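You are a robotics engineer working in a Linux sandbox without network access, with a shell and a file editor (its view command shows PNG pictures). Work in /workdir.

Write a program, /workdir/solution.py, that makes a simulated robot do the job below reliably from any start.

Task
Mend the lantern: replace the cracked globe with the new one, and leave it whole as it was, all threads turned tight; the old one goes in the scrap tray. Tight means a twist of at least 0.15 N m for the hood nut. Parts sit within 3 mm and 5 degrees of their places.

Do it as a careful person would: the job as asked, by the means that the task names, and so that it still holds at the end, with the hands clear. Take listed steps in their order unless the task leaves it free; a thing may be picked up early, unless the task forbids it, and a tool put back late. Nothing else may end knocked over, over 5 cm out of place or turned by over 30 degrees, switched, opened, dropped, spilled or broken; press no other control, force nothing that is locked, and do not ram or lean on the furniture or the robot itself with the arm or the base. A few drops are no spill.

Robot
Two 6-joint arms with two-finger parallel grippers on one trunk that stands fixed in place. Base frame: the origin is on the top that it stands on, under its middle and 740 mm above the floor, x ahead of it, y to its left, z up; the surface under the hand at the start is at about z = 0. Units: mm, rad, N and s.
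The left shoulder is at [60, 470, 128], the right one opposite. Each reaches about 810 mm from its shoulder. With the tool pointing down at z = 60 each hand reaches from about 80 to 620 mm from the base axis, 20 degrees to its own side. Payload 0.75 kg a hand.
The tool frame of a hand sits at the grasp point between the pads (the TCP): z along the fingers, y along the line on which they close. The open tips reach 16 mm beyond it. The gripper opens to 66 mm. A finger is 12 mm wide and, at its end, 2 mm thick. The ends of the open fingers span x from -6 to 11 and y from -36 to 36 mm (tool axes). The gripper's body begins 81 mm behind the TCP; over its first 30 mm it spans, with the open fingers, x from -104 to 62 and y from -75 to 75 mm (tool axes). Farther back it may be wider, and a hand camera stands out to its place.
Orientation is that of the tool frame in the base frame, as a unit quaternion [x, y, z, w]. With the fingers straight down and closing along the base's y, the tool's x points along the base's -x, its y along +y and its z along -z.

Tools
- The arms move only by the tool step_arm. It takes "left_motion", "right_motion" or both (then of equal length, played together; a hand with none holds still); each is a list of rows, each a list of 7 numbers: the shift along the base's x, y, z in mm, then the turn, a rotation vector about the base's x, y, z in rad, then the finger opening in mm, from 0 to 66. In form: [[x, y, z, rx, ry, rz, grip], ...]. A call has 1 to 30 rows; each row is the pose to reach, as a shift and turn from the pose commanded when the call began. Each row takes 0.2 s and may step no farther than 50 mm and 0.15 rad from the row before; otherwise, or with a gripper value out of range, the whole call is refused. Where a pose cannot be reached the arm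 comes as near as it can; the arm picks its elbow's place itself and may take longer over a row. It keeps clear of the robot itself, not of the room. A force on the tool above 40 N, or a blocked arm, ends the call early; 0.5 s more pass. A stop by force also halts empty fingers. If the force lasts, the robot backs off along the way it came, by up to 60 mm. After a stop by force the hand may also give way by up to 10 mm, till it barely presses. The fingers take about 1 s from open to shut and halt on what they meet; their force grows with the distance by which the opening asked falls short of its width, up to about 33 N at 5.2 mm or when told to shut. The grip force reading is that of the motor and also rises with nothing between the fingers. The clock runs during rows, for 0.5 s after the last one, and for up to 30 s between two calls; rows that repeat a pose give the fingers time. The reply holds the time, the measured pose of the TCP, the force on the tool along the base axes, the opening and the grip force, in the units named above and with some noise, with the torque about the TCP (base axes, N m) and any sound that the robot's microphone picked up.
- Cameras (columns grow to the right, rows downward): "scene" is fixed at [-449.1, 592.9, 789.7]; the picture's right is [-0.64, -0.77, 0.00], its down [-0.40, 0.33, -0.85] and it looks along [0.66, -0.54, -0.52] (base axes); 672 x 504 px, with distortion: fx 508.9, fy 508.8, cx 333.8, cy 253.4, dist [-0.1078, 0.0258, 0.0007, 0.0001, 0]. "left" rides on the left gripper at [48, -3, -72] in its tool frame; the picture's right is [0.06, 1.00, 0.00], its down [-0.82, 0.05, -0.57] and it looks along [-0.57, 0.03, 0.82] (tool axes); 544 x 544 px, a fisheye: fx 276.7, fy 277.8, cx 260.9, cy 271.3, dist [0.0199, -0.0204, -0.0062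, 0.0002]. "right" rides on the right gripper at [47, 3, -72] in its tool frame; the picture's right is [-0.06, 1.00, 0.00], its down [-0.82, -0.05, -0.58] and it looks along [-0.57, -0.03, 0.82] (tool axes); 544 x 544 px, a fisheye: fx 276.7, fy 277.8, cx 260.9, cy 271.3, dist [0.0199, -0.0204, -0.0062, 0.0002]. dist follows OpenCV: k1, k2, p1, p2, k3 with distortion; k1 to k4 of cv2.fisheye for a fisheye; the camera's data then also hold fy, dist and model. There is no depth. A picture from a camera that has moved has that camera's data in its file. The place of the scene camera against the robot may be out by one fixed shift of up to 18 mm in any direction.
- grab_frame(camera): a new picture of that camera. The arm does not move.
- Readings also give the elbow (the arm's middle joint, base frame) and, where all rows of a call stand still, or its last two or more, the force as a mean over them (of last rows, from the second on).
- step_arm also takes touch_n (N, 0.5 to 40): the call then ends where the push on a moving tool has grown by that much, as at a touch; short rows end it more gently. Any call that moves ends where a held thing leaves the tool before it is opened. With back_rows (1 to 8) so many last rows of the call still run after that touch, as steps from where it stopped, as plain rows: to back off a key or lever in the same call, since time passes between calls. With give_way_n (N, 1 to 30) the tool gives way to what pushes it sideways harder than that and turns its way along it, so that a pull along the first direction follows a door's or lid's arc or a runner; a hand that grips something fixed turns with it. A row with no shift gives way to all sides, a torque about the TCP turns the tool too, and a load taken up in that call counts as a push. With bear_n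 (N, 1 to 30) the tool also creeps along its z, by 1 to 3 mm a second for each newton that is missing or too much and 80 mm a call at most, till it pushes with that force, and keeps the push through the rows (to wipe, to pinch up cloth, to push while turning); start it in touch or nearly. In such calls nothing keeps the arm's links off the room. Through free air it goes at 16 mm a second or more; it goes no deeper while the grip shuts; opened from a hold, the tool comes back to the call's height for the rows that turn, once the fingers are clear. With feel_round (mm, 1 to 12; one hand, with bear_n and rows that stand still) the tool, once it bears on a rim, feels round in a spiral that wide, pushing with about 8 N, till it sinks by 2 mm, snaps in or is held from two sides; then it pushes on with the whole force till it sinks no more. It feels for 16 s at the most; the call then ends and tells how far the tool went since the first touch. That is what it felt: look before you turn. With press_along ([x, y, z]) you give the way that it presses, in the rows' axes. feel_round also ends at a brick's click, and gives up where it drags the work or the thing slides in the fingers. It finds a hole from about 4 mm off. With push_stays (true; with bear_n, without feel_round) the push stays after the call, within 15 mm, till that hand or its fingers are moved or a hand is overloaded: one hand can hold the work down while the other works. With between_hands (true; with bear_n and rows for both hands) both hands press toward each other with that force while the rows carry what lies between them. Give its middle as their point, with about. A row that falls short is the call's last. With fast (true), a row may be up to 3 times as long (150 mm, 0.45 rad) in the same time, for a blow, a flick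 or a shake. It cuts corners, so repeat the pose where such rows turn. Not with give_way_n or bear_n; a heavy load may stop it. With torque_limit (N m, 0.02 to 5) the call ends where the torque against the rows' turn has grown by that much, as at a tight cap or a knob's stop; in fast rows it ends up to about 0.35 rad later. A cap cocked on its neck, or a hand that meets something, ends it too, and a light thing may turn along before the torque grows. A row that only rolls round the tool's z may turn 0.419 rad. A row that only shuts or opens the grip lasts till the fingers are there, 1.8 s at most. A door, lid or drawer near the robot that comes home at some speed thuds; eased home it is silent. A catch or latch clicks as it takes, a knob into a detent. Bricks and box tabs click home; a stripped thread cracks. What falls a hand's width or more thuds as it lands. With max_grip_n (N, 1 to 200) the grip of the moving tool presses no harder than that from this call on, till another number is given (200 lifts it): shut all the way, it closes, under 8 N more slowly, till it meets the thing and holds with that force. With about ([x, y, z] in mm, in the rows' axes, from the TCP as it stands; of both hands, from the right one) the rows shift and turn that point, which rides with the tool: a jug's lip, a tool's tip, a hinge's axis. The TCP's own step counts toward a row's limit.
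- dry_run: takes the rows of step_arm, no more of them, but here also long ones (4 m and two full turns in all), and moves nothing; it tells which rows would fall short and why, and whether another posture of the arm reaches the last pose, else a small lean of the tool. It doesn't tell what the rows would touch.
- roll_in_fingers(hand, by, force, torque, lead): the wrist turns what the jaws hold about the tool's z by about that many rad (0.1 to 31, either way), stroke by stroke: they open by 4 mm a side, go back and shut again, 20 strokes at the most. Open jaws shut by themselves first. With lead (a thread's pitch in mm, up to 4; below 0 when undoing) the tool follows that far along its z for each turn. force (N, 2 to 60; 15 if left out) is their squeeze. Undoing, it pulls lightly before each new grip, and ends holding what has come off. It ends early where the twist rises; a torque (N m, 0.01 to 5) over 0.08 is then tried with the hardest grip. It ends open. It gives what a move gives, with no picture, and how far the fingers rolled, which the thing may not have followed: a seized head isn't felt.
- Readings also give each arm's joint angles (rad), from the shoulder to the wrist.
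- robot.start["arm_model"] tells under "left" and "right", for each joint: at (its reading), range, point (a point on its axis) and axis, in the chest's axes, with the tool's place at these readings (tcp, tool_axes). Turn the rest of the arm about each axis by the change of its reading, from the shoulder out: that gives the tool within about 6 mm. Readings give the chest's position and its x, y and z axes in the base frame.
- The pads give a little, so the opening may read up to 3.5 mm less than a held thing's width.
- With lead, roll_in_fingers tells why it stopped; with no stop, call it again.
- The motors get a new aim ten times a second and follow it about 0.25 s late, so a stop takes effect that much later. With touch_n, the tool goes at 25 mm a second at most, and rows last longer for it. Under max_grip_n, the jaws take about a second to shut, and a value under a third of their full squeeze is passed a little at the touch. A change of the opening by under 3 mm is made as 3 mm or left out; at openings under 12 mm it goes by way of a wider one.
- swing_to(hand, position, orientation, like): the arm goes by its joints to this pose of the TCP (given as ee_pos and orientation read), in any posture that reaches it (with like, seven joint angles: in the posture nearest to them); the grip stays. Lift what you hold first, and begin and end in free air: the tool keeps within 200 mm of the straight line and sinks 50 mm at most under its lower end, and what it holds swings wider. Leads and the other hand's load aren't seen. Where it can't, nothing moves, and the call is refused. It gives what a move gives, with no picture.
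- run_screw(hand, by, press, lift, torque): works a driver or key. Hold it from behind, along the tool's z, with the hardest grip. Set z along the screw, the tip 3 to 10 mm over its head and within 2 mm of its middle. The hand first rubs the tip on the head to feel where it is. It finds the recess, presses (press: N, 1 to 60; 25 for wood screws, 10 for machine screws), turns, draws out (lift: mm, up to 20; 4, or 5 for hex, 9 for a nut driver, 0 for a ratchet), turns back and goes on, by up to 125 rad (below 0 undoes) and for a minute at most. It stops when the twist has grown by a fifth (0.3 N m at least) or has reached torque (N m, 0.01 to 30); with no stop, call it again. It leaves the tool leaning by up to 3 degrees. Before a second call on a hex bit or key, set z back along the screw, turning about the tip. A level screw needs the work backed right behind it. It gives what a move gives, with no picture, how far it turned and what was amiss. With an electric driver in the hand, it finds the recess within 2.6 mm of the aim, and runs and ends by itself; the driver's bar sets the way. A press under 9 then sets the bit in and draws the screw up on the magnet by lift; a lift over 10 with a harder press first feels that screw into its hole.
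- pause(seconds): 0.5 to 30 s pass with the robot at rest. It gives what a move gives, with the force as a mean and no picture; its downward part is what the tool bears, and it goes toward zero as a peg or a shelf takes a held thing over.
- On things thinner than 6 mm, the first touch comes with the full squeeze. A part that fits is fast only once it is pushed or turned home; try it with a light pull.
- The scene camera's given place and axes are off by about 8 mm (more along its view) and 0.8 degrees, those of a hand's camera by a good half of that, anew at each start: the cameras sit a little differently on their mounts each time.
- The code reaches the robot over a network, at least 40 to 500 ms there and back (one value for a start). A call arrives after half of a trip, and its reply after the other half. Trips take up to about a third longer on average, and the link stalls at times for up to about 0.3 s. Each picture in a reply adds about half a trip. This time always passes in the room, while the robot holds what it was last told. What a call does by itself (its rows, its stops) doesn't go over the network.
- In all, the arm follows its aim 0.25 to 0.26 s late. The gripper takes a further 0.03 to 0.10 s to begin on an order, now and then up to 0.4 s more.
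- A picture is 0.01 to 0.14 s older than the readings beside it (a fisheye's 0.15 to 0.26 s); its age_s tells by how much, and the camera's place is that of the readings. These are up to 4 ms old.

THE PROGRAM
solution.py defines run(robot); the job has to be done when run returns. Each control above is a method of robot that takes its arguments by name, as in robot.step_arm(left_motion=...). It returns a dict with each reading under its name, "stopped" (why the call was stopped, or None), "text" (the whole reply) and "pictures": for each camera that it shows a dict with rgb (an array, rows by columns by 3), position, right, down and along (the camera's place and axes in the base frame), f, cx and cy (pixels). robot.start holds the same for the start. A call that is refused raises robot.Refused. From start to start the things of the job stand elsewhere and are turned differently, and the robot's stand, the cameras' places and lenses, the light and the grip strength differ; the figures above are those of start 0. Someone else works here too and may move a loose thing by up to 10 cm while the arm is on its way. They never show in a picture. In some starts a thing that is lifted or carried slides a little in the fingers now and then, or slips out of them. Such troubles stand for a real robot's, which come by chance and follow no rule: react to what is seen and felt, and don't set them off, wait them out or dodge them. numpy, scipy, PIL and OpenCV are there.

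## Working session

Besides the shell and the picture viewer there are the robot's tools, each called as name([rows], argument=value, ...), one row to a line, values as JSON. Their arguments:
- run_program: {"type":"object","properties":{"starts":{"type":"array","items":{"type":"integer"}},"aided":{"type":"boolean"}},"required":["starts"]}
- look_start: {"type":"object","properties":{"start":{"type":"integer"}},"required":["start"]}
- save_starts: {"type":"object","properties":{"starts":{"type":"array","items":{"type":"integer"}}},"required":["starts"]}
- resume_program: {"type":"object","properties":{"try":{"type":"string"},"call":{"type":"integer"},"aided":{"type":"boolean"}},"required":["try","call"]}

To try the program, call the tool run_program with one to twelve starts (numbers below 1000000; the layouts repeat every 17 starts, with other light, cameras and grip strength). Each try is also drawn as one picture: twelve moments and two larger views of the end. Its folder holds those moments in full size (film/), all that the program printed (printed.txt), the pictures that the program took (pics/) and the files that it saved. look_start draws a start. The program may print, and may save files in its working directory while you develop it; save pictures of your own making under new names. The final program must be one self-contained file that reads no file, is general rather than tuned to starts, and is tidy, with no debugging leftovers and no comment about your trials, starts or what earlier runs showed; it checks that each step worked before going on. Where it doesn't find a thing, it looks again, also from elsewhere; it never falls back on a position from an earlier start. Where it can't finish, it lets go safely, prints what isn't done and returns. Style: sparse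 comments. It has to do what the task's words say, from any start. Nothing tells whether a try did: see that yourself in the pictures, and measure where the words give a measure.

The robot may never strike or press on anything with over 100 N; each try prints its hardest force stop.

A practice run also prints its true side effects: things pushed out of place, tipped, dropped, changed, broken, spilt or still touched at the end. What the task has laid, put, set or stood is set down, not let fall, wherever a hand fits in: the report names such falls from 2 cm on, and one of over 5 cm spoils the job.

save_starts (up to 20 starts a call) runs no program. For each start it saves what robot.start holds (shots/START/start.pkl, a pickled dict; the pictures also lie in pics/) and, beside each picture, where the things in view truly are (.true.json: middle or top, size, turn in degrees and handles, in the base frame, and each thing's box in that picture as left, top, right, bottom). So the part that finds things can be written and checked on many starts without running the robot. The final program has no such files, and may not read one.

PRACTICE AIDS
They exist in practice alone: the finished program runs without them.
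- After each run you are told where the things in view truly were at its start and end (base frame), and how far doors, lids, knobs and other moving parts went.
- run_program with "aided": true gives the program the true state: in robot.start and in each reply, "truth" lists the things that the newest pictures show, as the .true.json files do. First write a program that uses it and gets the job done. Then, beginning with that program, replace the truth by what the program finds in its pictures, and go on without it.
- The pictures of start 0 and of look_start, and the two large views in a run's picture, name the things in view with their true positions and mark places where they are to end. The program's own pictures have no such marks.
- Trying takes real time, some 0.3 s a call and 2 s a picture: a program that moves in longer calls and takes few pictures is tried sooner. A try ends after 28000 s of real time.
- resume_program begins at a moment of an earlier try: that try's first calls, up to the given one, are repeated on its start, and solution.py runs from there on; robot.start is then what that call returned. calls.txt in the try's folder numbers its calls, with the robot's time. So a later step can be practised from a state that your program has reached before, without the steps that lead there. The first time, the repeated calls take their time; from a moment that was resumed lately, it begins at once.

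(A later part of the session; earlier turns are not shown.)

```bash
cd /workdir && cat src/a_see.py
```

```text
"""Mends the lantern: nut and hood off, cracked globe into the scrap tray, new globe in, hood and nut on.

All parts are round, so each is placed by fitting its outline in the hand cameras' pictures. The arms are
soft: contact is told from how far a hand trails its command. Units are mm, rad and N.
"""
from collections import namedtuple
from contextlib import suppress
from dataclasses import dataclass
from functools import partial
from itertools import chain, islice

import cv2
import numpy as np
from scipy import ndimage
from scipy.spatial.transform import Rotation

UP = np.array([0.0, 0.0, 1.0])
FLAT = np.array([1.0, 1.0, 0.0])
DEG = np.pi / 180
norm = np.linalg.norm


def unit(v):
    return v / (norm(v, axis=-1, keepdims=True) + 1e-12)


def turn(vector):
    return Rotation.from_rotvec(vector).as_matrix()


def turn_vector(matrix):
    return Rotation.from_matrix(matrix).as_rotvec()


def turn_onto(a, b):
    """Shortest turn that takes direction a to direction b."""
    axis = np.cross(a, b)
    return unit(axis + [1e-9, 0, 0]) * np.arctan2(norm(axis), a @ b)


def apart(a, b):
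    return norm((a - b)[..., :2], axis=-1)


def ramp(x, low, high):
    return np.clip((x - low) / (high - low), 0, 1)


# ---------------------------------------------------------------- colours and shapes

TABLE_COLOUR = np.array([128.0, 162.0, 130.0], np.float32)


def red(c):
    r, g, b = np.moveaxis(c, -1, 0)
    return ramp((r - np.maximum(g, b)) / (r + 15), 0.2, 0.4) * ramp((g - b) / (r - b + 15).clip(15), 0.42, 0.25)


def not_red(c):
    return 1 - red(c)


def brass(c):
    r, g, b = np.moveaxis(c, -1, 0)
    hue = (g - b) / (r - b).clip(15)
    return ramp((r - b) / (r + 15), 0.3, 0.45) * ramp(hue, 0.35, 0.5) * ramp(hue, 1.1, 0.95)


def warm(c):
    r, g, b = np.moveaxis(c, -1, 0)
    return ramp((r - b) / (r + 15), 0.15, 0.35)


def sooty(c):
    r, g, b = np.moveaxis(c, -1, 0)
    return ramp((r - b) / (r + 15), 0.02, 0.12)


def not_sooty(c):
    return 1 - sooty(c)


def glassy(c):
    r, g, b = np.moveaxis(c, -1, 0)
    return ramp((b - g) / (g + 15), -0.175, -0.11)


def blue(c):
    r, g, b = np.moveaxis(c, -1, 0)
    return ramp((b - r) / (b + 15), 0.07, 0.2)


def deep_blue(c):
    r, g, b = np.moveaxis(c, -1, 0)
    return ramp((b - r) / (b + 15), 0.15, 0.3) * ramp((b - g) / (b + 15), 0.04, 0.13)


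def green(c):
    r, g, b = np.moveaxis(c, -1, 0)
    return ramp((g - r) / (g + 5), 0.08, 0.14) * ramp((g - b) / (g + 5), 0.07, 0.13) * ramp(g, 60, 85) \
        * ramp((g - b) / (g + 5), 0.42, 0.32)


def grey(c):
    return ramp(np.ptp(c, axis=-1) / (c.max(-1) + 5), 0.16, 0.1) * ramp(c.max(-1), 70, 100)


def bare(c):
    return np.maximum(green(c), grey(c) * not_sooty(c))


def shaded(c):
    return ramp(c.max(-1), 150, 110)


def dark(c):
    return ramp(c.max(-1), 125, 90) * ramp(np.ptp(c, axis=-1), 30, 18)


# A convex piece of a round part as (radius, height) points. Its outline is sought as an edge of its colour,
# as a bright line (RIM) or not at all (None). A loose piece may sit a little off the part's axis.
Piece = namedtuple("Piece", "profile colour loose")
RIM = "rim"


def piece(colour, *profile):
    return Piece(np.array(profile, float), colour, False)


def raised(pieces, height, loose=False):
    return [Piece(p.profile + [0, height], p.colour, loose) for p in pieces]


GLOBE_SEAT, HOOD_SEAT, NUT_SEAT, THREAD_TOP, ROD_TOP, ROD_WIDTH = 124.0, 190.0, 222.0, 228.0, 236.0, 6.0
CANISTER = [piece(blue, (46, 4), (52, 8), (53.4, 14.5), (53.7, 46), (53, 60), (42.75, 79), (24, 90))]
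CUP = [piece(None, (14, 110), (35, 120), (35, 132))]
CUP_RIM = [piece(RIM, (33, 132.3))]
TUBE = [piece(brass, (6, 192), (6, 218))]
HOOD = [piece(red, (42.15, 0.1), (42.1, 1.5), (30, 9), (17.5, 14.8)), piece(red, (17.8, 15), (17.3, 31), (16.4, 32.2))]
NUT = [piece(warm, (7.3, 0), (7.3, 3)), piece(warm, (12.2, 3.6), (12.4, 15), (12, 17.3), (5, 20))]
NUT_CROWN = [piece(brass, (12.2, 16), (12, 17.3), (5, 20))]
GLOBE_RIM = [piece(RIM, (28, 70))]
GLASS, SOOTY_GLASS, CLEAR_GLASS = ([piece(colour, (29, 0), (29, 70))] for colour in (None, sooty, glassy))
CLEAR_GLOBE = CLEAR_GLASS + GLOBE_RIM
BARE_LANTERN = CANISTER + CUP + CUP_RIM + TUBE
SOOTY_LANTERN = BARE_LANTERN + raised(SOOTY_GLASS, GLOBE_SEAT, True)
GLAZED_LANTERN = BARE_LANTERN + raised(GLOBE_RIM, GLOBE_SEAT, True)
HOODED_LANTERN = CANISTER + CUP + raised(GLASS, GLOBE_SEAT) + raised(HOOD, HOOD_SEAT)

# Where a round part is: the middle of its underside, and its axis.
Place = namedtuple("Place", "foot axis")
Fit = namedtuple("Fit", "foot axis shares count")


def stands(place):
    return place.axis[2] > 0.8


def extent(pieces):
    """A part's radius and height."""
    return np.vstack([one.profile for one in pieces]).max(0)


def middle_of(pieces, place):
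    return place.foot + place.axis * extent(pieces)[1] / 2


def rest_height(pieces, axis):
    """How high the foot lies when a part rests on the table with its axis so."""
    radius, height = np.vstack([one.profile for one in pieces]).T
    return (radius * norm(axis[:2]) - height * axis[2]).max()


def frame_of(place):
    return turn(turn_onto(UP, place.axis))


def outline(profile, eye):
    """Points on a piece's outline as seen from eye, with their outward normals."""
    angle = np.linspace(0, 2 * np.pi, 96, endpoint=False)
    points = np.vstack([np.column_stack([r * np.cos(angle), r * np.sin(angle), np.full(96, z)]) for r, z in profile])
    middle = points.mean(0)
    seen = (points - eye) @ turn(turn_onto(UP, unit(middle - eye)))
    flat = seen[:, :2] / seen[:, 2:].clip(5)
    order = cv2.convexHull((flat * 1000).astype(np.float32), returnPoints=False).ravel()
    order = np.append(order, order[0])
    run = np.r_[0, np.cumsum(norm(np.diff(flat[order], axis=0), axis=1))]

    def along(at):
        return np.column_stack([np.interp(at % run[-1], run, points[order, k]) for k in range(3)])

    at = np.linspace(0, run[-1], int(np.clip(run[-1] / 0.012, 24, 160)), endpoint=False)
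    spots = along(at)
    normals = unit(np.cross(along(at + 0.002) - along(at - 0.002), spots - eye))
    return spots, normals * np.sign(((spots - middle) * normals).sum(1))[:, None]


def blocked(spots, eye, profile, both_ways=False):
    """Which spots lie behind a piece (or, both ways, in front of it too)."""
    steps = np.arange(-90 if both_ways else 3, 230, 2.0)
    ray = spots[:, None] + unit(eye - spots)[:, None] * steps[:, None]
    radius, height = np.hypot(ray[..., 0], ray[..., 1]), ray[..., 2]
    inside = (height > profile[0, 1] - 1) & (height < profile[-1, 1] + 1)
    return (inside & (radius < np.interp(height, profile[:, 1], profile[:, 0]) + 1.5)).any(1)


# ---------------------------------------------------------------- pictures

def strips(image, pixels, normals, reach):
    """Colours along each normal, every half pixel."""
    offsets = np.arange(-reach - 5, reach + 5.01, 0.5)
    total = 0
    for side in (-1, 0, 1):
        at = (pixels + side * normals[:, ::-1] * [1, -1])[:, None] + normals[:, None] * offsets[:, None]
        total = total + cv2.remap(image, at.astype(np.float32), None, cv2.INTER_LINEAR)
    return offsets, total / 3


def peaks(signal, near, offsets):
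    """Offset and height of each row's peak close to the given index."""
    rows = np.arange(len(signal))
    at = near + signal[rows[:, None], near[:, None] + np.arange(-3, 4)].argmax(1) - 3
    before, top, after = (signal[rows, at + k] for k in (-1, 0, 1))
    fine = 0.25 * (before - after) / np.minimum(before - 2 * top + after, -1e-6)
    return offsets[at] + fine.clip(-0.5, 0.5), np.where((top >= before) & (top >= after), top, 0)


def find_edges(image, pixels, normals, reach, colour):
    offsets, colours = strips(image, pixels, normals, reach)
    rows = np.arange(len(pixels))
    if colour is RIM:
        light = colours.min(2)
        smooth = ndimage.gaussian_filter1d(light, 2, axis=1)
        score = smooth[:, 10:-10] - np.maximum(smooth[:, 3:-17], smooth[:, 17:-3])
        best = score.argmax(1)
        shift, height = peaks(-ndimage.gaussian_filter1d(light, 3, axis=1, order=2), best + 10, offsets)
        found = (score[rows, best] > 5) & (height > 0)
    else:
        match = ndimage.uniform_filter1d(colour(colours), 5, axis=1)
        step = match[:, 5:-15] - match[:, 15:-5]
        if colour is sooty:
            colours = 480 * colours / (colours.sum(2, keepdims=True) + 30)
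        slope = ndimage.gaussian_filter1d(colours, 1.6, axis=1, order=1)
        best = (step * np.sqrt(norm(slope, axis=2)[:, 10:-10])).argmax(1)
        change = unit(colours[rows, best + 15] - colours[rows, best + 5])
        shift, height = peaks((slope * change[:, None]).sum(2), best + 10, offsets)
        found = (step[rows, best] > 0.45) & (height > 2)
    return pixels + normals * shift[:, None], found


def robust_step(residual, x, spread, scale, first=False):
    """One Gauss-Newton step that discounts outliers, with x held to zero within spread."""
    r = residual(x)
    slopes = np.column_stack([(residual(x + 0.01 * e) - r) / 0.01 for e in np.eye(len(x))])
    weights = 1 / (1 + (r / ((6 if first else 2) * scale)) ** 2) / scale ** 2
    prior = np.diag(1 / np.square(spread))
    return x - np.linalg.solve(slopes.T @ (slopes * weights[:, None]) + prior, slopes.T @ (weights * r) + prior @ x)


class Fisheye:
    def __init__(self, picture):
        self.focal = np.array([picture["f"], picture.get("fy", picture["f"])])
        self.middle = np.array([picture["cx"], picture["cy"]])
        self.poly = np.r_[np.array(picture["dist"])[3::-1], 1]

    def pixels(self, points):
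        off = np.hypot(points[..., 0], points[..., 1]) + 1e-9
        angle = np.arctan2(off, points[..., 2]).clip(0, 1.4)
        return points[..., :2] * (angle * np.polyval(self.poly, angle ** 2) / off)[..., None] * self.focal + self.middle

    def rays(self, pixels):
        flat = (pixels - self.middle) / self.focal
        bent = norm(flat, axis=-1) + 1e-9
        angle = bent
        for _ in range(10):
            angle = np.minimum(bent / np.polyval(self.poly, angle ** 2), 1.4)
        return np.concatenate([flat * (np.sin(angle) / bent)[..., None], np.cos(angle)[..., None]], -1)


def finger_corners(gap, side):
    """Corners of a finger's outline in the tool frame: outer edge, tip, inner edge."""
    corners = np.array([(15.16, 14.87, -16.04), (8.93, 2.56, 13.96), (8.93, 0.06, 13.96), (-0.81, 0.06, 13.96),
                        (-22.49, 6.11, -46.04)])
    return (corners + [0, gap / 2, 0]) * [1, side, 1]


def finger_edges(gap):
    points, directions = [], []
    for side in (-1, 1):
        corners = finger_corners(gap, side)
        for start, parts in ((0, np.linspace(0, 0.9, 14)), (2, np.linspace(0.2, 0.8, 6)), (3, np.linspace(0.06, 1, 20))):
            edge = corners[start + 1] - corners[start]
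            points.append(corners[start] + edge * parts[:, None])
            directions.append(np.tile(-side * unit(edge), (len(parts), 1)))
    return np.vstack(points), np.vstack(directions)


def fit_mount(lens, given, views):
    """The camera's axes and place in the tool frame, from where it sees the fingers."""
    points, directions = finger_edges(views[0].gap)

    def mount(x):
        return given[0] @ turn(x[3:] * DEG), given[1] + x[:3]

    def project(x, at):
        axes, eye = mount(x)
        return lens.pixels((at - eye) @ axes)

    def with_normals(x):
        pixels = project(x, points)
        return pixels, unit(project(x, points + 0.1 * directions) - pixels)[:, ::-1] * [1, -1]

    shade = cv2.GaussianBlur(np.mean([np.minimum(v.image.max(2), 130) for v in views], 0), (0, 0), 2)

    def contrast(x):
        pixels, normals = with_normals(x)
        sides = [ndimage.map_coordinates(shade, (pixels + k * normals).T[::-1], order=1) for k in (3, -3)]
        return (sides[0] - sides[1])[points[:, 2] > -2].mean()

    across = np.arange(-12, 12.1, 1.5)
    x = max((np.array([a, b, c, 0, 0, 0]) for a in across for b in across for c in range(-20, 21, 5)), key=contrast)
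    for reach in (10, 6, 4, 2, 2):
        pixels, normals = with_normals(x)
        edges, found = map(np.array, zip(*(find_edges(v.image, pixels, normals, reach, dark) for v in views)))

        def residual(x):
            return ((project(x, points) - edges) * normals).sum(-1)[found]

        for _ in range(4):
            x = robust_step(residual, x, [6, 6, 8, 0.3, 0.3, 0.3], max(0.15, reach / 10) * len(views) ** 0.25)
    return mount(x)


class View:
    """A hand camera's picture, with the table's colour as the white balance."""

    def __init__(self, arm, picture):
        self.arm, self.lens, self.gap = arm, arm.lens, arm.gap
        self.reading = arm.reading
        image = picture["rgb"].astype(np.float32)
        r, g, b = image[::4, ::4].reshape(-1, 3).T
        table = (g > 1.08 * r) & (g > 1.03 * b) & (g < 1.5 * b) & (g > 70)
        if table.mean() > 0.04:
            arm.gains = TABLE_COLOUR / np.median([r[table], g[table], b[table]], axis=1)
        self.image = image * arm.gains
        self.update()

    def update(self):
        self.tcp, self.tool = self.arm.corrected(*self.reading)
        axes, eye = self.arm.mount
        self.axes, self.eye = self.tool @ axes, self.tcp + self.tool @ eye
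        self.clear = np.zeros(self.image.shape[:2], np.uint8)
        cv2.circle(self.clear, tuple(self.lens.middle.astype(int).tolist()), 288, 1, -1)
        for side in (-1, 1):
            corners = finger_corners(self.gap, side)
            corners = np.vstack([corners, corners[-1] + [(0, 0, -50), (30, 70 * side, -50)],
                                 corners[0] + [(5, 70 * side, -25), (8, 12 * side, -5)], corners[0]])
            edge = np.vstack([np.linspace(a, b, 8) for a, b in zip(corners, corners[1:])])
            cv2.fillPoly(self.clear, [self.lens.pixels((edge - eye) @ axes).round().astype(np.int32)], 0)
        self.clear = cv2.erode(self.clear, np.ones((7, 7), np.uint8), borderValue=0)

    def pixels(self, points):
        return self.lens.pixels((points - self.eye) @ self.axes)

    def shows(self, pixels):
        return ndimage.map_coordinates(self.clear, np.moveaxis(pixels, -1, 0)[::-1], order=0) > 0

    def hide(self, pieces, place):
        """Leaves out of the picture what a held part covers."""
        frame = frame_of(place)
        for one in pieces:
            spots, normals = outline(one.profile, (self.eye - place.foot) @ frame)
            edge = self.pixels((spots + 1.5 * normals) @ frame.T + place.foot)
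            cv2.fillPoly(self.clear, [edge.round().astype(np.int32)], 0)

    def visible_outline(self, one, pieces, place):
        frame = frame_of(place)
        eye = (self.eye - place.foot) @ frame
        spots, normals = outline(one.profile, eye)
        keep = np.ones(len(spots), bool)
        for other in pieces:
            if other is not one and other.colour is not RIM and not (one.colour is RIM and other.colour in (None, glassy)):
                keep &= ~blocked(spots, eye, other.profile, other.colour is one.colour)
        if one.colour is blue:
            keep &= spots[:, 2] > 11
        spots, normals = spots @ frame.T + place.foot, normals @ frame.T
        keep &= self.shows(self.pixels(spots))
        return spots[keep], normals[keep]

    def fit(self, pieces, guess, spread, reaches=(16, 8, 4, 2)):
        """Fits a part's outline. spread is how far it may lie from the guess: sideways, in height, in degrees of tilt."""
        start = frame_of(guess)

        def place(x, loose=False):
            return Place(guess.foot + start @ (x[:3] + loose * np.r_[x[5:], 0]), start @ unit(np.r_[x[3:5] * DEG, 1]))

        def misses(x):
            result = []
            for (profile, _, loose), planes, ranges, _ in sightings:
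                foot, axis = place(x, loose)
                along = planes @ axis
                reach_out = (np.sqrt(1 - along ** 2)[:, None] * profile[:, 0] + along[:, None] * profile[:, 1]).max(1)
                result.append((reach_out + planes @ (foot - self.eye)) / ranges * self.lens.focal[0])
            return result

        x = np.zeros(7)
        for reach in reaches:
            sightings = []
            for one in pieces:
                if one.colour is None:
                    continue
                spots, normals = self.visible_outline(one, pieces, place(x, one.loose))
                sought, planes = len(spots), normals
                if sought:
                    pixels = self.pixels(spots)
                    across = unit(self.pixels(spots + 0.1 * normals) - pixels)
                    if one.colour is RIM:
                        across *= np.clip(160 / norm(spots - self.eye, axis=1), 1, 3)[:, None]
                    edges, found = find_edges(self.image, pixels, across, reach, one.colour)
                    found &= self.shows(edges) & (one.colour is not RIM or reach <= 6)
                    rays, spots = self.lens.rays(edges[found]) @ self.axes.T, spots[found]
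                    planes = unit(normals[found] - rays * (rays * normals[found]).sum(1)[:, None])
                sightings.append((one, planes, norm(spots - self.eye, axis=1), sought))
            for k in range(4):
                x = robust_step(lambda x: np.concatenate(misses(x)), x, np.array([*spread, 1])[[0, 0, 1, 2, 2, 3, 3]],
                                max(0.5, reach / 6), k == 0)
        good = np.array([(abs(m) < 1.2).sum() for m in misses(x)])
        return Fit(*place(x), good / np.maximum([s[3] for s in sightings], 8), good.sum())

    def follow(self, kind, place):
        """The best fit of a thing that is about at that place."""
        return max((self.fit(kind.pieces, place, spread, reaches)
                    for spread, reaches in (((3, 3, 3), (10, 6, 4, 2)), ((8, 8, 8), (30, 20, 10, 6, 4, 2)))),
                   key=lambda fit: fit.count)

    def plan(self, values, height, grid):
        """The picture's values laid out on a level plane, and where the plane is in view."""
        pixels = self.pixels(grid + UP * height)
        seen = self.shows(pixels)
        return cv2.remap(values.astype(np.float32), pixels.astype(np.float32), None, cv2.INTER_LINEAR) * seen, seen

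    def share(self, colour, middle, radius):
        """How much of what shows of a level circle has that colour."""
        angle = np.linspace(0, 2 * np.pi, 60)
        circle = middle + radius * np.column_stack([np.cos(angle), np.sin(angle), 0 * angle])
        values, seen = self.plan(colour(self.image), 0, circle[None])
        return values.sum() / max(seen.sum(), 1)

    def rims(self):
        light = cv2.GaussianBlur(self.image.min(2), (0, 0), 0.8)
        return ramp(light - cv2.morphologyEx(light, cv2.MORPH_OPEN, np.ones((9, 9), np.uint8)), 4, 16)

    def spot(self, bands, near, within, cell=3.0, shape=np.hypot):
        """Likely places of a thing with their scores, best first. Each band (values, height, from, to) should be full."""
        steps = np.arange(-within - 90, within + 90, cell)
        grid = np.stack(np.meshgrid(near[0] + steps, near[1] + steps, [0.0], indexing="ij"), -1)[:, :, 0]
        score = (apart(grid, near) < within).astype(np.float32)
        for values, height, inner, outer in bands:
            line = np.arange(-np.ceil(1.6 * outer / cell), np.ceil(1.6 * outer / cell) + 1) * cell
            radius = shape(*np.meshgrid(line, line, indexing="ij"))
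            band = ((radius >= inner) & (radius <= outer)).astype(np.float32)
            full, seen = (cv2.filter2D(m.astype(np.float32), -1, band / band.sum()) for m in self.plan(values, height, grid))
            score *= full / np.maximum(seen, 0.55)
        found = []
        while len(found) < 3 and score.max() > 0.15:
            best = grid[np.unravel_index(score.argmax(), score.shape)]
            found.append((score.max(), best))
            score[apart(grid, best) < 15] = 0
        return found

    def find(self, kind, near, within):
        """The best fit of a thing that stands upright within reach of near, or None."""
        guesses = [near * FLAT] + [p for _, p in self.spot(kind.bands(self), near, within, kind.cell)]
        spread, reaches = kind.leeway
        fits = [self.fit(kind.pieces, Place(guess, UP), leeway, reaches)
                for guess in guesses for leeway in (spread, (spread[0], 2, 0.05))]
        best = max(fits, key=lambda f: f.count)
        middle = (best.foot + best.axis * kind.pieces[-1].profile[0, 1]) * FLAT
        ray = unit((middle - self.eye) * FLAT)
        starts = [Place(best.foot, best.axis)] + [Place(middle + step * ray, UP) for step in (-10, 0, 10)]
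        fits = [self.fit(kind.pieces, start, spread, (6, 5, 3, 2)) for start in starts]
        fits = [f for f in fits if convinces(f, kind) and abs(f.foot[2]) < 25 and f.axis[2] > 0.98]
        return max(fits, key=lambda f: f.count, default=None)

    def grounded(self, kind, fit, axis):
        """The fit with that axis, moved along the line of sight until the part rests on the table."""
        to_middle, ray = axis * extent(kind.pieces)[1] / 2, middle_of(kind.pieces, fit) - self.eye
        ray *= (rest_height(kind.pieces, axis) + to_middle[2] - self.eye[2]) / ray[2]
        return fit._replace(foot=self.eye + ray - to_middle, axis=axis)

    def find_fallen(self, kind, near, within):
        """The best fit of a part that stands, lies or is upside down on bare table, or None."""
        radius, height = extent(kind.pieces)
        spots = [spot for bands in (kind.bands, *kind.lying) for _, spot in self.spot(bands(self), near, within, kind.cell)]
        fits = []
        for spot in spots:
            if self.share(bare, spot + UP * height / 2, 1.3 * radius + 12) < 0.35:
                continue
            for axis in [UP, -UP] + HEADINGS * bool(kind.lying):
                foot = spot - axis * FLAT * height / 2 + UP * rest_height(kind.pieces, axis)
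                fit = self.fit(kind.pieces, Place(foot, axis), (radius / 2, radius / 2, 2 if axis[2] else 10), kind.leeway[1])
                fit = self.fit(kind.pieces, self.grounded(kind, fit, unit(fit.axis * FLAT) if not axis[2] else axis),
                               (3, 3, 1 if axis[2] else 6), (6, 4, 2))
                fits.append(fit)
        fits = [fit for fit in fits if convinces(fit, kind) and abs(fit.foot[2] - rest_height(kind.pieces, fit.axis)) < 15]
        if not fits:
            return None
        best = max(fits, key=lambda fit: fit.count * fit.shares.max())
        if abs(best.axis[2]) < 0.7:
            return self.grounded(kind, best, unit(best.axis * FLAT))
        best = self.grounded(kind, best, UP)
        if kind.hollow and self.share(shaded, best.foot + UP * height, kind.hollow) > 0.35:
            return best._replace(foot=best.foot + UP * height, axis=-UP)
        return best

    def find_tray(self, near, within):
        """The score and the middle of the likeliest tray."""
        bands = [(1 - green(self.image), 22, 50, 60), (green(self.image), 14, 64, 78), (grey(self.image), 10, 0, 48)]
        found = []
        for c, s in zip(np.cos(np.arange(0, 180, 12) * DEG), np.sin(np.arange(0, 180, 12) * DEG)):
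            found += self.spot(bands, near, within, 4, lambda x, y: np.maximum(abs(c * x + s * y) - 10, abs(c * y - s * x)))
        return max(found, key=lambda f: f[0], default=(0, near))


def convinces(fit, kind):
    return (fit.shares >= kind.needs).all(1).any()


def hood_bands(height):
    return lambda view: [(red(view.image), height + 10, 0, 36), (not_red(view.image), height + 5, 52, 66)]


def canister_bands(view):
    return [(deep_blue(view.image), 55, 30, 46), (1 - deep_blue(view.image), 50, 70, 85)]


def nut_bands(view):
    return [(brass(view.image), 15, 0, 9), (1 - brass(view.image), 12, 20, 28)]


def clear_bands(view):
    return [(view.rims(), 70, 26, 30), (1 - view.rims(), 70, 34, 42), (1 - dark(view.image), 70, 0, 24)]


def lying_bands(colour):
    return lambda view: [(colour(view.image), 29, 0, 26), (1 - colour(view.image), 29, 56, 66)]


def sooty_bands(view):
    return [(sooty(view.image) * (1 - brass(view.image)) * not_red(view.image), 60, 18, 28), (not_sooty(view.image), 45, 50, 65)]


# How a thing is found: its pieces, bands and cell for spot, spread and reaches for fit, least share of each outline.
Kind = namedtuple("Kind", "pieces bands cell leeway needs lying hollow", defaults=((), 0))
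HEADINGS = [np.array([np.cos(angle), np.sin(angle), 0]) for angle in np.arange(0, 360, 30) * DEG]
WIDE = ((30, 10, 3), (25, 15, 8, 4, 2))
HOODED_KIND = Kind(HOODED_LANTERN, hood_bands(HOOD_SEAT), 3, WIDE, [(0, 0.6, 0)])
BARE_KIND = Kind(BARE_LANTERN, canister_bands, 3, WIDE, [(0.4, 0.4, 0), (0, 0.4, 0.55)])
SOOTY_KIND = Kind(SOOTY_LANTERN, canister_bands, 3, WIDE, [(0.4, 0, 0, 0.35), (0, 0.5, 0.5, 0.3)])
GLAZED_KIND = Kind(GLAZED_LANTERN, canister_bands, 3, WIDE, [(0.4, 0, 0, 0.5), (0, 0.4, 0.5, 0.5)])
NUT_KIND = Kind(NUT, nut_bands, 2, ((10, 4, 1), (12, 6, 3, 2)), [(0, 0.5)], [nut_bands], 1.5)
HOOD_KIND = Kind(HOOD, hood_bands(0), 3, ((15, 8, 2), (20, 10, 5, 2)), [(0.7, 0)], (), 10)
OLD_KIND = Kind(SOOTY_GLASS, sooty_bands, 2, ((12, 8, 2), (16, 8, 4, 2)), [(0.5,)], [lying_bands(sooty)])
NEW_KIND = Kind(CLEAR_GLOBE, clear_bands, 2, ((10, 8, 2), (10, 6, 5, 3, 2)), [(0.3, 0.7), (0.6, 0.4), (0.7, 0)], [lying_bands(glassy)])
```

```bash
cd /workdir && cat src/b_arm.py
```

```text
# ---------------------------------------------------------------- arms

SAFE_HEIGHT = 305.0


class Trouble(Exception):
    """A step did not work."""


class Arm:
    """One arm. A pose is the grasp point, the tool's tilt away from the shoulder (0 is down) and its roll."""

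    def __init__(self, robot, side):
        self.robot, self.side = robot, side
        model = robot.start["arm_model"][side]
        joints = np.array(model["point"], float)
        self.shoulder = joints[1] + robot.start["chest position"]
        self.upper, self.fore = norm(joints[3] - joints[1]), norm(joints[5] - joints[3])
        self.hand = norm(model["tcp"] - joints[5])
        self.slack, self.rise, self.lantern = np.zeros(3), 0.0, np.zeros(3)
        self.doubt = np.diag([4.0, 4, 4, 8, 1000, 1000]) ** 2
        self.trim, self.twist = np.zeros(3), np.zeros(3)
        self.grip, self.part, self.hold = 66.0, None, None
        self.take_reading(robot.start)
        self.sighted_from = self.reading
        self.restart()
        point, tool = self.reading
        self.aim = (point + 6.5 * UP, turn(turn_onto(tool[:, 2], -UP)) @ tool)

        picture = robot.start["pictures"][side]
        self.lens, self.gains = Fisheye(picture), np.ones(3, np.float32)
        axes = Rotation.from_matrix(np.column_stack([picture[k] for k in ("right", "down", "along")])).as_matrix()
        self.mount = (self.reading[1].T @ axes, (picture["position"] - self.reading[0]) @ self.reading[1])

    def take_reading(self, reply):
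        self.reply = reply
        self.reading = (np.array(reply[self.side + "_ee_pos"], float),
                        Rotation.from_quat(reply[self.side + "_orientation"]).as_matrix())
        self.gap = reply[self.side + "_finger_gap"]
        self.push, self.torque = reply[self.side + "_ft_force"][2], reply[self.side + "_wrist_torque"][2]

    def restart(self):
        """Takes the measured pose as the commanded one."""
        self.aim = self.reading
        point, tool = self.pose
        tilt = self.tilt_of(point, tool)
        self.goal = (point, tilt, turn_vector(self.tool_frame(point, tilt, 0).T @ tool)[2])

    def out(self, point):
        return unit((point - self.shoulder) * FLAT)

    def basis(self, point):
        """Away from the shoulder, across, up."""
        return np.column_stack([self.out(point), np.cross(UP, self.out(point)), UP])

    def station(self, distance, heading, height):
        """A point by its distance from the shoulder and its heading, turned from ahead toward the other arm."""
        sideways = -np.sign(self.shoulder[1]) * np.sin(heading)
        return self.shoulder * FLAT + [distance * np.cos(heading), distance * sideways, height]

    def tilt_of(self, point, tool):
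        return np.arctan2(tool[:, 2] @ self.out(point), -tool[2, 2])

    def tool_frame(self, point, tilt, roll):
        out = self.out(point)
        along, across = out * np.sin(tilt) - UP * np.cos(tilt), np.cross(UP, out)
        return np.column_stack([np.cross(across, along), across, along]) @ turn(UP * roll)

    def links(self, point, tilt):
        """Elbow and wrist."""
        wrist = point - self.hand * (self.out(point) * np.sin(tilt) - UP * np.cos(tilt))
        span = norm(wrist - self.shoulder)
        bend = np.arccos(np.clip((self.upper ** 2 + span ** 2 - self.fore ** 2) / (2 * self.upper * span), -1, 1))
        elbow = self.shoulder + self.upper * turn(np.cross(self.out(point), UP) * bend) @ unit(wrist - self.shoulder)
        return elbow, wrist

    def sag(self, point, tilt):
        """How far above a point the hand has to be sent."""
        return 0.06 * (norm(self.links(point, tilt)[1] - self.shoulder) - 280) - self.rise

    def posture(self, point, tilt):
        """How far the wrist is from the shoulder, and how much it is bent."""
        elbow, wrist = self.links(point + UP * self.sag(point, tilt), tilt + self.slack[0])
        span, forearm, out = wrist - self.shoulder, wrist - elbow, self.out(point)
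        return norm(span) * (span @ out > 95), np.arctan2(forearm @ out, -forearm[2]) - tilt - self.slack[0]

    def reaches(self, point, tilt):
        span, bend = self.posture(point, tilt)
        return 150 < span < self.upper + self.fore - 15 and 0.06 < bend < 2.1

    def clearance(self, point, tilt):
        """How near the middle of the forearm and hand comes to the lantern's tip."""
        elbow, wrist = self.links(point, tilt)
        line = np.vstack([np.linspace(elbow, wrist, 60), np.linspace(wrist, point, 40)])
        return norm(line - self.lantern - UP * np.minimum(line[:, 2:], ROD_TOP), axis=1).min()

    def slack_axes(self, point, tool):
        """The axes about which the hand may be turned against its readings: pitch, forearm, tool."""
        elbow, wrist = self.links(point, self.tilt_of(point, tool))
        return np.column_stack([np.cross(UP, self.out(point)), unit(wrist - elbow), tool[:, 2]])

    def corrected(self, point, tool):
        return point + UP * self.rise, turn(self.slack_axes(point, tool) @ self.slack) @ tool

    @property
    def pose(self):
        return self.corrected(*self.reading)

    def take_bearing(self, view, fit):
        """Kalman update of slack, rise and the lantern's place from one sight of it, standing upright on the table."""
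        point, tool = view.reading
        top, axis = (fit.foot + 200 * fit.axis - view.tcp) @ view.tool, fit.axis @ view.tool
        axes = self.slack_axes(point, tool)

        def residual(x):
            frame = turn(axes @ x[:3] * DEG) @ tool
            return np.r_[point + frame @ top + [-x[4], -x[5], x[3] - 200], (frame @ axis)[:2] / DEG]

        moved = norm(point - self.sighted_from[0]) + 200 * norm(tool[:, 2] - self.sighted_from[1][:, 2])
        self.sighted_from = view.reading
        self.doubt += np.diag([0.1, 0.1, 0.1, 0.3, 0.3, 0.3] + moved * np.array([3, 3, 2, 15, 10, 10]) / 1000) ** 2
        x = np.r_[self.slack / DEG, self.rise, self.lantern[:2]]
        r = residual(x)
        if norm(r[:2]) > 6:
            self.doubt[4:, 4:] += np.eye(2) * norm(r[:2]) ** 2
        slopes = np.column_stack([(residual(x + 0.01 * e) - r) / 0.01 for e in np.eye(6)])
        noise = np.diag([0.3, 0.3, 0.6, 0.4, 0.4] + (norm(top) / 100) ** 2 * np.array([0.5, 0.5, 0.7, 0.08, 0.08])) ** 2
        gain = self.doubt @ slopes.T @ np.linalg.inv(slopes @ self.doubt @ slopes.T + noise)
        x, self.doubt = x - gain @ r, self.doubt - gain @ slopes @ self.doubt
        self.slack, self.rise, self.lantern = x[:3] * DEG, x[3], np.r_[x[4:], 0]

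    def command(self, point, tilt, roll):
        tool = self.tool_frame(point, tilt, roll)
        tool = turn(self.slack_axes(point, tool) @ (self.twist - self.slack)) @ tool
        point = point + UP * self.sag(point, tilt) + self.basis(point) @ self.trim
        span = point - self.hand * tool[:, 2] - self.shoulder
        return point - unit(span) * max(0, norm(span) + 6 - self.upper - self.fore), tool

    def play(self, aims, largest_turn=0.13, **options):
        """Sends the hand through these commanded poses. Returns why it was stopped, if it was."""
        steps, last = [], self.aim
        for point, tool in aims:
            shift, swing = point - last[0], turn_vector(tool @ last[1].T)
            count = int(max(norm(shift) / 45, norm(swing) / largest_turn)) + 1
            steps += [(last[0] + shift * f, turn(swing * f) @ last[1]) for f in np.arange(1, count + 1) / count]
            last = point, tool
        while steps:
            rows, before = [], self.aim
            for point, tool in steps[:30]:
                swing = turn_vector(tool @ before[1].T)
                if rows and norm(swing - rows[-1][3:6]) > 0.5:
                    break
                rows.append([*(point - before[0]).tolist(), *swing.tolist(), self.grip])
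            self.take_reading(self.robot.step_arm(**{self.side + "_motion": rows}, **options))
            self.aim, steps = steps[len(rows) - 1], steps[len(rows):]
            if self.reply["stopped"]:
                self.restart()
                return self.reply["stopped"]
            if "out of reach" in self.reply["text"] and norm(self.aim[0] - self.reading[0]) > 30:
                self.restart()
                self.aim = self.command(*self.goal)
                return "out of reach"
        return None

    def follow(self, goals, **options):
        self.goal = goals[-1]
        stop = self.play([self.command(*goal) for goal in goals], **options)
        if self.lost_part:
            raise Trouble(f"the {self.part.name} slipped out of the {self.side} hand")
        if stop:
            raise Trouble(f"the {self.side} arm was stopped: {stop}")

    def path(self, start, end):
        """An eased swing round the shoulder from one pose to another."""
        def polar(point, tilt, roll):
            x, y, _ = point - self.shoulder
            return np.array([np.hypot(x, y), np.arctan2(y, x), point[2], tilt, roll])

        a, b = polar(*start), polar(*end)
        count = int(max(norm(end[0] - start[0]) / 28, norm((b - a)[[1, 3, 4]]) / 0.08)) + 2
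        poses = [a + (b - a) * (1 - np.cos(np.pi * k / count)) / 2 for k in range(1, count + 1)]
        return [(self.shoulder * FLAT + [d * np.cos(h), d * np.sin(h), z], tilt, roll) for d, h, z, tilt, roll in poses]

    def tilt_for(self, point, tilt):
        """That tilt, or the nearest with which the point is in reach."""
        tilts = [t for t in tilt + np.arange(-80, 81, 2) * DEG if min(tilt, 0) - 0.2 < t < 1.5 and self.reaches(point, t)]
        if not tilts:
            raise Trouble(f"{point.round()} is out of the {self.side} arm's reach")
        return min(tilts, key=lambda t: abs(t - tilt))

    def move(self, point, tilt=0.0, roll=0.0):
        end = (point, self.tilt_for(point, tilt), roll)
        self.follow(self.path(self.goal, end) + [end])

    def travel(self, point, tilt=0.0, over=SAFE_HEIGHT):
        """Goes to a point by way of a height that clears everything on the table."""
        end, rows = (point, self.tilt_for(point, tilt), 0.0), []
        if apart(point, self.goal[0]) <= 25:
            return self.move(*end)
        first, second = ((p * FLAT + UP * max(p[2], over), t, r) for p, t, r in (self.goal, end))
        first, second = ((p, self.tilt_for(p, t), r) for p, t, r in (first, second))
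        if norm(first[0] - self.goal[0]) > 0.1:
            rows = self.path(self.goal, first)
        across, down = self.path(first, second), self.path(second, end)
        shared = min(4, len(across) // 2, len(down) // 2)
        corner = [(a[0] + d[0] - second[0], a[1] + d[1] - second[1], a[2]) for a, d in zip(across[-shared:], down)]
        self.follow(rows + across[:-shared] + corner + down[shared:] + [end])

    def settle(self, point, tilt=0.0, roll=0.0, within=0.6, lead=6.0):
        """Comes to a pose exactly. It always comes in the same way, so that the joints' friction stays the same."""
        above = point + self.basis(point) @ [lead, lead, 15]
        for _ in range(4):
            self.follow([(p, tilt, roll) for p in (above, above, above, point + 10 * UP, point + 5 * UP, point, point)])
            at, tool = self.pose
            off, askew = (point - at) @ self.basis(point), turn_vector(self.tool_frame(point, tilt, roll) @ tool.T)
            if norm(off[:2]) < within and abs(off[2]) < 2.5 + within and norm(askew[:2]) < 0.8 * DEG:
                return
            axes = self.slack_axes(at, tool)
            self.trim = (self.trim + off * [0.9, 0.8, 0.7]).clip(-15, 15)
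            self.twist = (self.twist + np.linalg.solve(axes.T @ axes + 0.1 * np.eye(3), axes.T @ askew)).clip(-0.08, 0.08)

    def nudge(self, point):
        """A small correction toward a point, without leaving it."""
        aimed, tilt, roll = self.goal
        self.trim = (self.trim + 0.7 * (aimed - self.pose[0]) @ self.basis(point)).clip(-15, 15)
        self.follow([(point, tilt, roll)] * 2)

    def plumb(self, height, pace=5.0):
        """Goes straight up or down. Returns how far above that height the hand ends."""
        point, tilt, roll = self.goal
        heights = np.linspace(point[2], height, int(abs(height - point[2]) / pace) + 2)
        self.follow([(point * FLAT + z * UP, tilt, roll) for z in [*heights[1:], height]])
        return self.pose[0][2] - height

    def sink_to(self, height):
        """Goes down until the hand itself is at that height."""
        lag = self.plumb(height + 3) + 3
        if lag > 1.5:
            self.plumb(self.goal[0][2] - min(lag, 12))

    def touch_down(self, height):
        """Lowers the held part in small steps until it rests on something, which is expected at that height."""
        lag = free = self.plumb(self.goal[0][2] - 4, 2)
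        idle = self.push
        while self.load.foot[2] > height - 15:
            before, lag = lag, self.plumb(self.goal[0][2] - 3, 2)
            above = self.load.foot[2] - height
            if self.push - idle > 9 or lag - free > (3.5 if above < 5 else 8) and (lag - before > 1.8 or above < 0):
                return True
            if lag - free > 16:
                break
            free = min(free + 0.3, lag)
        return False

    def draw(self, height):
        """A long way straight up or down, steering back to the line after each stretch."""
        stretch, rising, trim = 10, height > self.goal[0][2], self.trim.copy()
        self.trim[0] += 2 * rising
        while abs(height - self.goal[0][2]) > 0.1:
            self.plumb(self.goal[0][2] + np.clip(height - self.goal[0][2], -stretch, stretch), stretch / 4)
            point = self.goal[0]
            self.trim[0] = np.clip(self.trim[0] + 0.8 * (point - self.pose[0]) @ self.out(point), -15, 15)
            stretch = min(2 * stretch, 32)
        if rising:
            self.trim = trim

    def roll(self, angle, pace=0.4):
        """Rolls the wrist alone."""
        point, tilt, start = self.goal
        rolls = np.linspace(0, angle - start, int(abs(angle - start) / pace) + 2)[1:]
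        self.goal = (point, tilt, angle)
        if stop := self.play([(self.aim[0], self.aim[1] @ turn(UP * r)) for r in rolls], 0.41):
            raise Trouble(f"the {self.side} wrist was stopped: {stop}")

    def shut(self, force):
        self.grip = 0.0
        self.play([self.aim], max_grip_n=force)
        return self.gap

    def open(self, gap=66.0):
        if self.grip != gap:
            self.grip, self.part = float(gap), None
            self.play([self.aim])

    def look(self):
        return View(self, self.robot.grab_frame(camera=self.side)["pictures"][self.side])

    def grasp(self, part, place):
        """Shuts on a part that is at that place."""
        point, tool = self.pose
        if abs(self.shut(part.force) - part.width) > 3:
            self.open(part.opening)
            raise Trouble(f"the {part.name} is not between the fingers")
        self.part, self.hold = part, Place((place.foot - point) @ tool * [1, 0, 1], place.axis @ tool * [1, 0, 1])

    @property
    def lost_part(self):
        return self.part and self.gap < self.part.width / 2

    @property
    def load(self):
        """Where the held part is."""
        point, tool = self.pose
        return Place(point + tool @ self.hold.foot, tool @ unit(self.hold.axis))

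    def carrying(self, foot):
        """The grasp point and tilt with which the held part stands upright at foot."""
        tilt = np.arctan2(-self.hold.axis[0], -self.hold.axis[2])
        point = foot
        for _ in range(3):
            point = foot - self.tool_frame(point, tilt, 0) @ self.hold.foot
        return point, tilt
```

```bash
cd /workdir && sed -n 1,330p src/c_job.py
```

```text
# ---------------------------------------------------------------- the job

@dataclass(eq=False)
class Part:
    """A loose part. Its top and grasp point lie above its foot; on the lantern, its foot rests at seat,
    or at catch if it is off centre."""
    name: str
    kind: Kind
    width: float
    opening: float
    force: float
    top: float
    grasp: float
    seat: float
    catch: float
    least_tilt: float = 0.0

    def middle(self, place):
        return place.foot + place.axis * self.top / 2

    def grasp_point(self, place):
        return place.foot + place.axis * self.grasp if stands(place) else self.middle(place) + 6 * UP


NUT_PART = Part("nut", NUT_KIND, 23.4, 46, 20, 20, 20, THREAD_TOP, ROD_TOP)
HOOD_PART = Part("hood", HOOD_KIND, 35, 58, 18, 32, 33, HOOD_SEAT, 208)
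OLD_GLOBE = Part("cracked globe", OLD_KIND, 57.5, 66, 12, 70, 52, GLOBE_SEAT, 132.5)
NEW_GLOBE = Part("new globe", NEW_KIND, 57.5, 66, 12, 70, 52, GLOBE_SEAT, 132.5, 16 * DEG)

TABLE_MIDDLE = np.array([250.0, 0, 0])
CELL = 8.0
PLAN = np.stack(np.meshgrid(np.arange(-200, 800, CELL), np.arange(-700, 700, CELL), [0.0], indexing="ij"), -1)[:, :, 0]
AIMS = [(0, 0), (0, 2.5), (0, -2.5), (2.5, 0), (-2.5, 0), (3, 3), (-3, -3), (3, -3), (-3, 3)]
FULL_ROLL, SCREW_HEIGHT, SCREW_REACH, SCREW_OPENING = 2.95, 243.0, 472.0, 56.0
UNDO_STROKES, FREE_STROKES, TWIST = 8, 7, 0.25
MOST_TROUBLES = 12


class Job:
    def __init__(self, robot):
        self.robot, self.arms = robot, [Arm(robot, side) for side in ("right", "left")]
        self.fitter = self.tray = None
        self.fitted, self.places, self.lost = [OLD_GLOBE, HOOD_PART, NUT_PART], {}, {}
        self.threaded, self.scrapped, self.tight = True, False, False
        self.idle_torques, self.shifted = [], np.zeros(3)
        self.free = np.zeros(PLAN.shape[:2], bool)

    # ---- looking

    def look(self, arm):
        view = arm.look()
        if arm.part:
            view.hide(arm.part.kind.pieces, arm.load)
        return view

    def lookouts(self, arm):
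        """Pictures from a few places high over the arm's side of the table."""
        self.take_turn(arm)
        for distance, heading in ((280, 15), (280, 45), (280, 72), (400, 72), (400, 50), (400, 25)):
            arm.travel(arm.station(distance, heading * DEG, 350))
            yield self.look(arm)

    def views_round(self, arm, place, offsets):
        """Pictures from high over a place, at these offsets (out, across) from it."""
        self.take_turn(arm)
        for out, across in offsets:
            point = place + arm.basis(place) @ [out, across * np.sign(arm.shoulder[1]), SAFE_HEIGHT]
            distance = apart(point, arm.shoulder)
            point = point + arm.out(point) * (np.clip(distance, 200, 520) - distance)
            if norm(point[:2]) > 150:
                arm.travel(point)
                yield self.look(arm)

    def lantern_kind(self):
        for part, kind in ((HOOD_PART, HOODED_KIND), (OLD_GLOBE, SOOTY_KIND), (NEW_GLOBE, GLAZED_KIND)):
            if part in self.fitted:
                return kind
        return BARE_KIND

    def sight_lantern(self, view, within=130):
        arm, kind = view.arm, self.lantern_kind()
        near = arm.lantern if within < 200 else TABLE_MIDDLE
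        fit = view.find(kind, near, within)
        if not fit or fit.shares[0] < 0.3:
            guess = (fit.foot + 200 * fit.axis) * FLAT if fit else near
            fit = view.fit(kind.pieces, Place(guess, UP), (4, 0.7, 0.05), (12, 6, 4, 2))
            fit = fit if convinces(fit, kind) else None
        if fit:
            arm.take_bearing(view, fit)
        return fit

    def seek_lantern(self, arm):
        if not any(self.sight_lantern(view, 450) for view in self.lookouts(arm)):
            raise Trouble("the lantern is not in sight")

    def survey(self, count=3):
        """Finds the lantern, the new globe, the tray and the free table, with more pictures if need be."""
        globes, trays, lantern = [], [], None
        for arm in self.arms:
            views = list(islice(self.lookouts(arm), count))
            arm.mount = fit_mount(arm.lens, arm.mount, views[:3])
            for view in views:
                view.update()
                if self.sight_lantern(view, 450):
                    lantern = arm.lantern
            for view in views:
                view.update()
                self.free |= (view.plan(green(view.image), 0, PLAN)[0] > 0.5) & (apart(PLAN, view.eye) < 450)
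                globes.append(view.find(NEW_KIND, TABLE_MIDDLE, 480))
                trays.append(view.find_tray(TABLE_MIDDLE, 480))
            self.park(arm)
        globes = [fit for fit in globes if fit]
        score, self.tray = max(trays, key=lambda tray: tray[0])
        if lantern is None or not globes or score < 0.45:
            if count < 6:
                return self.survey(6)
            raise Trouble("the lantern, the new globe or the scrap tray is not in sight")
        self.places[NEW_GLOBE] = max(globes, key=lambda fit: fit.count).foot * FLAT
        for arm in self.arms:
            if not arm.lantern.any():
                arm.lantern = lantern
        self.fitter = min(self.arms, key=lambda arm: apart(arm.shoulder, lantern))

    def face_lantern(self, arm, offset, tilt, within=1.0):
        """Brings the hand to an offset (out, across, up) from the lantern, as that is seen from there."""
        arm.doubt[4:, 4:] += 4 * np.eye(2)
        for _ in range(6):
            before = np.r_[arm.lantern[:2], arm.rise / 2, arm.slack[:2] * 60]
            point = arm.lantern + arm.basis(arm.lantern) @ offset
            if norm(point - arm.goal[0]) > 25:
                arm.travel(point + 15 * UP, tilt)
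            arm.settle(point, arm.tilt_for(point + 15 * UP, tilt), within=0.7 * within)
            view = self.look(arm)
            if not self.sight_lantern(view):
                self.seek_lantern(arm)
            elif norm(np.r_[arm.lantern[:2], arm.rise / 2, arm.slack[:2] * 60] - before) < within:
                return view
        raise Trouble("the lantern does not stay in place")

    def approach_lantern(self, arm):
        """Looks at the lantern from a safe height before the hand comes near."""
        self.take_turn(arm)
        if apart(arm.goal[0], arm.lantern) > 10:
            self.face_lantern(arm, (-70, 0, 292), 0, 5)

    def check_hold(self, arm):
        """Measures how the held part sits in the fingers, and returns the picture."""
        view = arm.look()
        fit = view.follow(arm.part.kind, arm.load)
        if fit.shares.max() > 0.45:
            arm.hold = Place((fit.foot - view.tcp) @ view.tool, fit.axis @ view.tool)
        view.hide(arm.part.kind.pieces, arm.load)
        return view

    def locate(self, arm, part, place):
        """Finds a part again at its place. If it has gone from there, it is lost."""
        view = self.look(arm)
        if stands(place) and place.foot[2] < 25:
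            fit = view.find(part.kind, place.foot * FLAT, 130)
        else:
            fit = view.follow(part.kind, place)
        if not fit or not convinces(fit, part.kind) or apart(fit.foot, place.foot) > 30:
            self.lose(part, (fit or place).foot)
            raise Trouble(f"the {part.name} is no longer where it was")
        return fit

    def lose(self, part, point):
        self.places.pop(part, None)
        self.lost[part] = point * FLAT

    def locate_tray(self, arm):
        for view in self.views_round(arm, self.tray, ((-40, 150), (-40, -150), (-130, 150), (-130, -150), (50, 150))):
            score, middle = view.find_tray(self.tray, 140)
            if score > 0.55:
                self.tray = middle
                return
        raise Trouble("the scrap tray is not in sight")

    # ---- planning

    def park(self, arm):
        arm.travel(arm.station(250, 8 * DEG, 360))

    def take_turn(self, arm):
        for other in self.arms:
            if other is not arm and other.goal[0][2] < 355:
                self.park(other)

    def holder(self, part):
        return next((arm for arm in self.arms if arm.part is part), None)

    def leeway(self, points, from_lantern=160, from_parts=105):
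        """How much room is left over round a hand that goes down to the table at these points."""
        known = [(self.tray, 105, 145), (self.fitter.lantern, 100, from_lantern)]
        known += [(place, 55, from_parts) for place in self.places.values()]
        free = self.free | np.any([apart(PLAN, place) < size for place, size, _ in known], 0)
        free = CELL * ndimage.distance_transform_edt(ndimage.binary_closing(free, iterations=2))
        cells = np.moveaxis((points - PLAN[0, 0])[..., :2], -1, 0) / CELL
        margins = [ndimage.map_coordinates(free, cells, order=1) - 120, norm(points, axis=-1) - 160, points[..., 0]]
        return np.min(margins + [apart(points, place) - gap for place, _, gap in known], 0)

    def best_spot(self, leeway, arms, reach, pull=0.02):
        """The spot with enough leeway, in reach of these arms, that is nearest to the lantern."""
        for arm in arms:
            leeway = np.min([leeway, apart(PLAN, arm.shoulder) - 210, reach - apart(PLAN, arm.shoulder)], 0)
        score = np.minimum(leeway, 10) - pull * apart(PLAN, self.fitter.lantern)
        return PLAN[np.unravel_index(score.argmax(), score.shape)]

    def room_for(self, *arms):
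        return self.best_spot(self.leeway(PLAN), arms, 470 if len(arms) == 1 else 590)

    def way_for(self, part, feet, lantern):
        """The arm and the tilt that best serve a part at these places and, if asked, on the lantern; or None."""
        ways = []
        for arm in self.arms:
            points = [foot + UP * (part.grasp + up) for foot in feet for up in (0, 50)]
            high = [arm.lantern + UP * (ROD_TOP + 26 + part.grasp)] * lantern
            for tilt in np.arange(0, 52, 2) * DEG:
                room = min([arm.clearance(point, tilt) for point in points] + [70])
                if room > 42 and all(arm.reaches(point, tilt) for point in points + high):
                    spans, bends = np.transpose([arm.posture(point, tilt) for point in points + high])
                    strain = 0.3 * max(0, spans.max() - 540) + 100 * max(0, 0.2 - bends.min())
                    ways.append((room - strain - 30 * abs(tilt - part.least_tilt), arm, tilt))
        return max(ways, key=lambda way: way[0])[1:] if ways else None

    # ---- moving parts

    def take(self, part, feet, lantern=False):
        """Gets a part into a hand that can bring it to these places and, if asked, onto the lantern. Where no hand
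        can, the part is only brought to a spot from which it can be done, and no arm is returned."""
        if arm := self.holder(part):
            return arm
        fitted = part in self.fitted
        start, fetch = ([], self.lift_off) if fitted else ([self.places[part]], self.pick_up)
        if way := self.way_for(part, start + feet, lantern or fitted):
            fetch(part, *way)
            return way[0]
        for spot in (self.room_for(self.fitter), self.room_for(*self.arms)):
            way = self.way_for(part, start + [spot], fitted)
            if way and self.way_for(part, feet + [spot], lantern):
                fetch(part, *way)
                return self.set_down(way[0], spot)
        raise Trouble(f"no arm can move the {part.name}")

    def lift_off(self, part, arm, tilt):
        """Takes the uppermost part off the lantern."""
        arm.open(part.opening)
        self.approach_lantern(arm)
        above = part.seat + part.top + 26
        if apart(arm.goal[0], arm.lantern) > 10:
            arm.move(arm.lantern + UP * max(above + 15, 268), tilt)
        self.face_lantern(arm, (0, 0, above), tilt)
        arm.sink_to(part.seat + part.grasp)
        arm.grasp(part, Place(arm.lantern + UP * part.seat, UP))
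        self.fitted.remove(part)
        arm.draw(arm.carrying(arm.lantern + UP * (ROD_TOP + 16))[0][2])
        if part is NUT_PART and self.lantern_hangs(self.check_hold(arm)):
            arm.draw(part.seat + part.grasp)
            arm.open(part.opening)
            self.fitted.append(part)
            self.threaded = True
            raise Trouble("the nut is still on its thread")

    def lantern_hangs(self, view):
        low, high = (view.fit(HOODED_LANTERN, Place(view.arm.lantern + UP * z, UP), (4, 2, 2), (8, 4, 2)) for z in (0, 24))
        return convinces(high, HOODED_KIND) and high.foot[2] > 14 and high.count > low.count

    def pick_up(self, part, arm, tilt):
        self.take_turn(arm)
        arm.open(part.opening)
        arm.travel(self.places[part] + UP * (part.top + 100), tilt)
        self.seize(arm, part, self.locate(arm, part, Place(self.places[part], UP)), tilt)

    def seize(self, arm, part, place, tilt):
        """Closes in on a part by sight, grasps it and lifts it a little."""
        roll = 0.0
        if abs(place.axis[2]) < 0.5:
            out, across, _ = place.axis @ arm.basis(place.foot)
            roll = np.clip(-np.arctan2(across, out), -FULL_ROLL, FULL_ROLL)
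        for _ in range(5):
            point = part.grasp_point(place)
            above = point + UP * (part.top - part.grasp + 24 + 10 * (not stands(place)))
            arm.move(above + 15 * UP, tilt, roll)
            arm.settle(above, arm.goal[1], roll)
            place = self.locate(arm, part, place)
            if norm((part.grasp_point(place) - point) * [1, 1, 0.4]) < 1.5:
                arm.sink_to(part.grasp_point(place)[2])
                arm.grasp(part, place)
                self.places.pop(part, None)
                self.lost.pop(part, None)
                arm.plumb(arm.goal[0][2] + 40)
                self.check_hold(arm)
                return
        raise Trouble(f"the {part.name} cannot be picked up")

    def set_down(self, arm, foot):
        """Stands the held part at foot, by touch."""
        part = arm.part
        arm.travel(*arm.carrying(foot + 40 * UP), over=SAFE_HEIGHT if apart(foot, arm.goal[0]) > 230 else arm.goal[0][2])
        self.check_hold(arm)
        arm.settle(*arm.carrying(foot + 16 * UP), within=1.5)
        if not arm.touch_down(foot[2]):
            raise Trouble(f"the {part.name} does not come to rest")
        self.places[part] = arm.load.foot * FLAT
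        self.let_go(arm, foot[2] + part.top + 60)

    def let_go(self, arm, height):
        arm.plumb(arm.goal[0][2] + 4)
        arm.open(arm.part.opening)
        arm.draw(height)

    def put_on(self, arm, part):
        """Lowers the held part over the rod, and tries again a little aside wherever it catches."""
        clear = ROD_TOP + 14
        for aim in AIMS:
            point, tilt = arm.carrying(arm.lantern + UP * clear)
            for across in (70, -70) if part is HOOD_PART else (0,):
                self.face_lantern(arm, (0, across, point[2]), tilt, 3)
            self.check_hold(arm)
            offset = arm.basis(arm.lantern) @ [*aim, 0]
            point, tilt = arm.carrying(arm.lantern + offset + UP * clear)
            arm.move(point + 15 * UP, tilt)
            arm.settle(point, tilt, within=1)
            start = part.catch + 10
            arm.draw(arm.carrying(arm.lantern + UP * start)[0][2])
            for _ in range(2):
                view = self.check_hold(arm)
                if part is not HOOD_PART:
```

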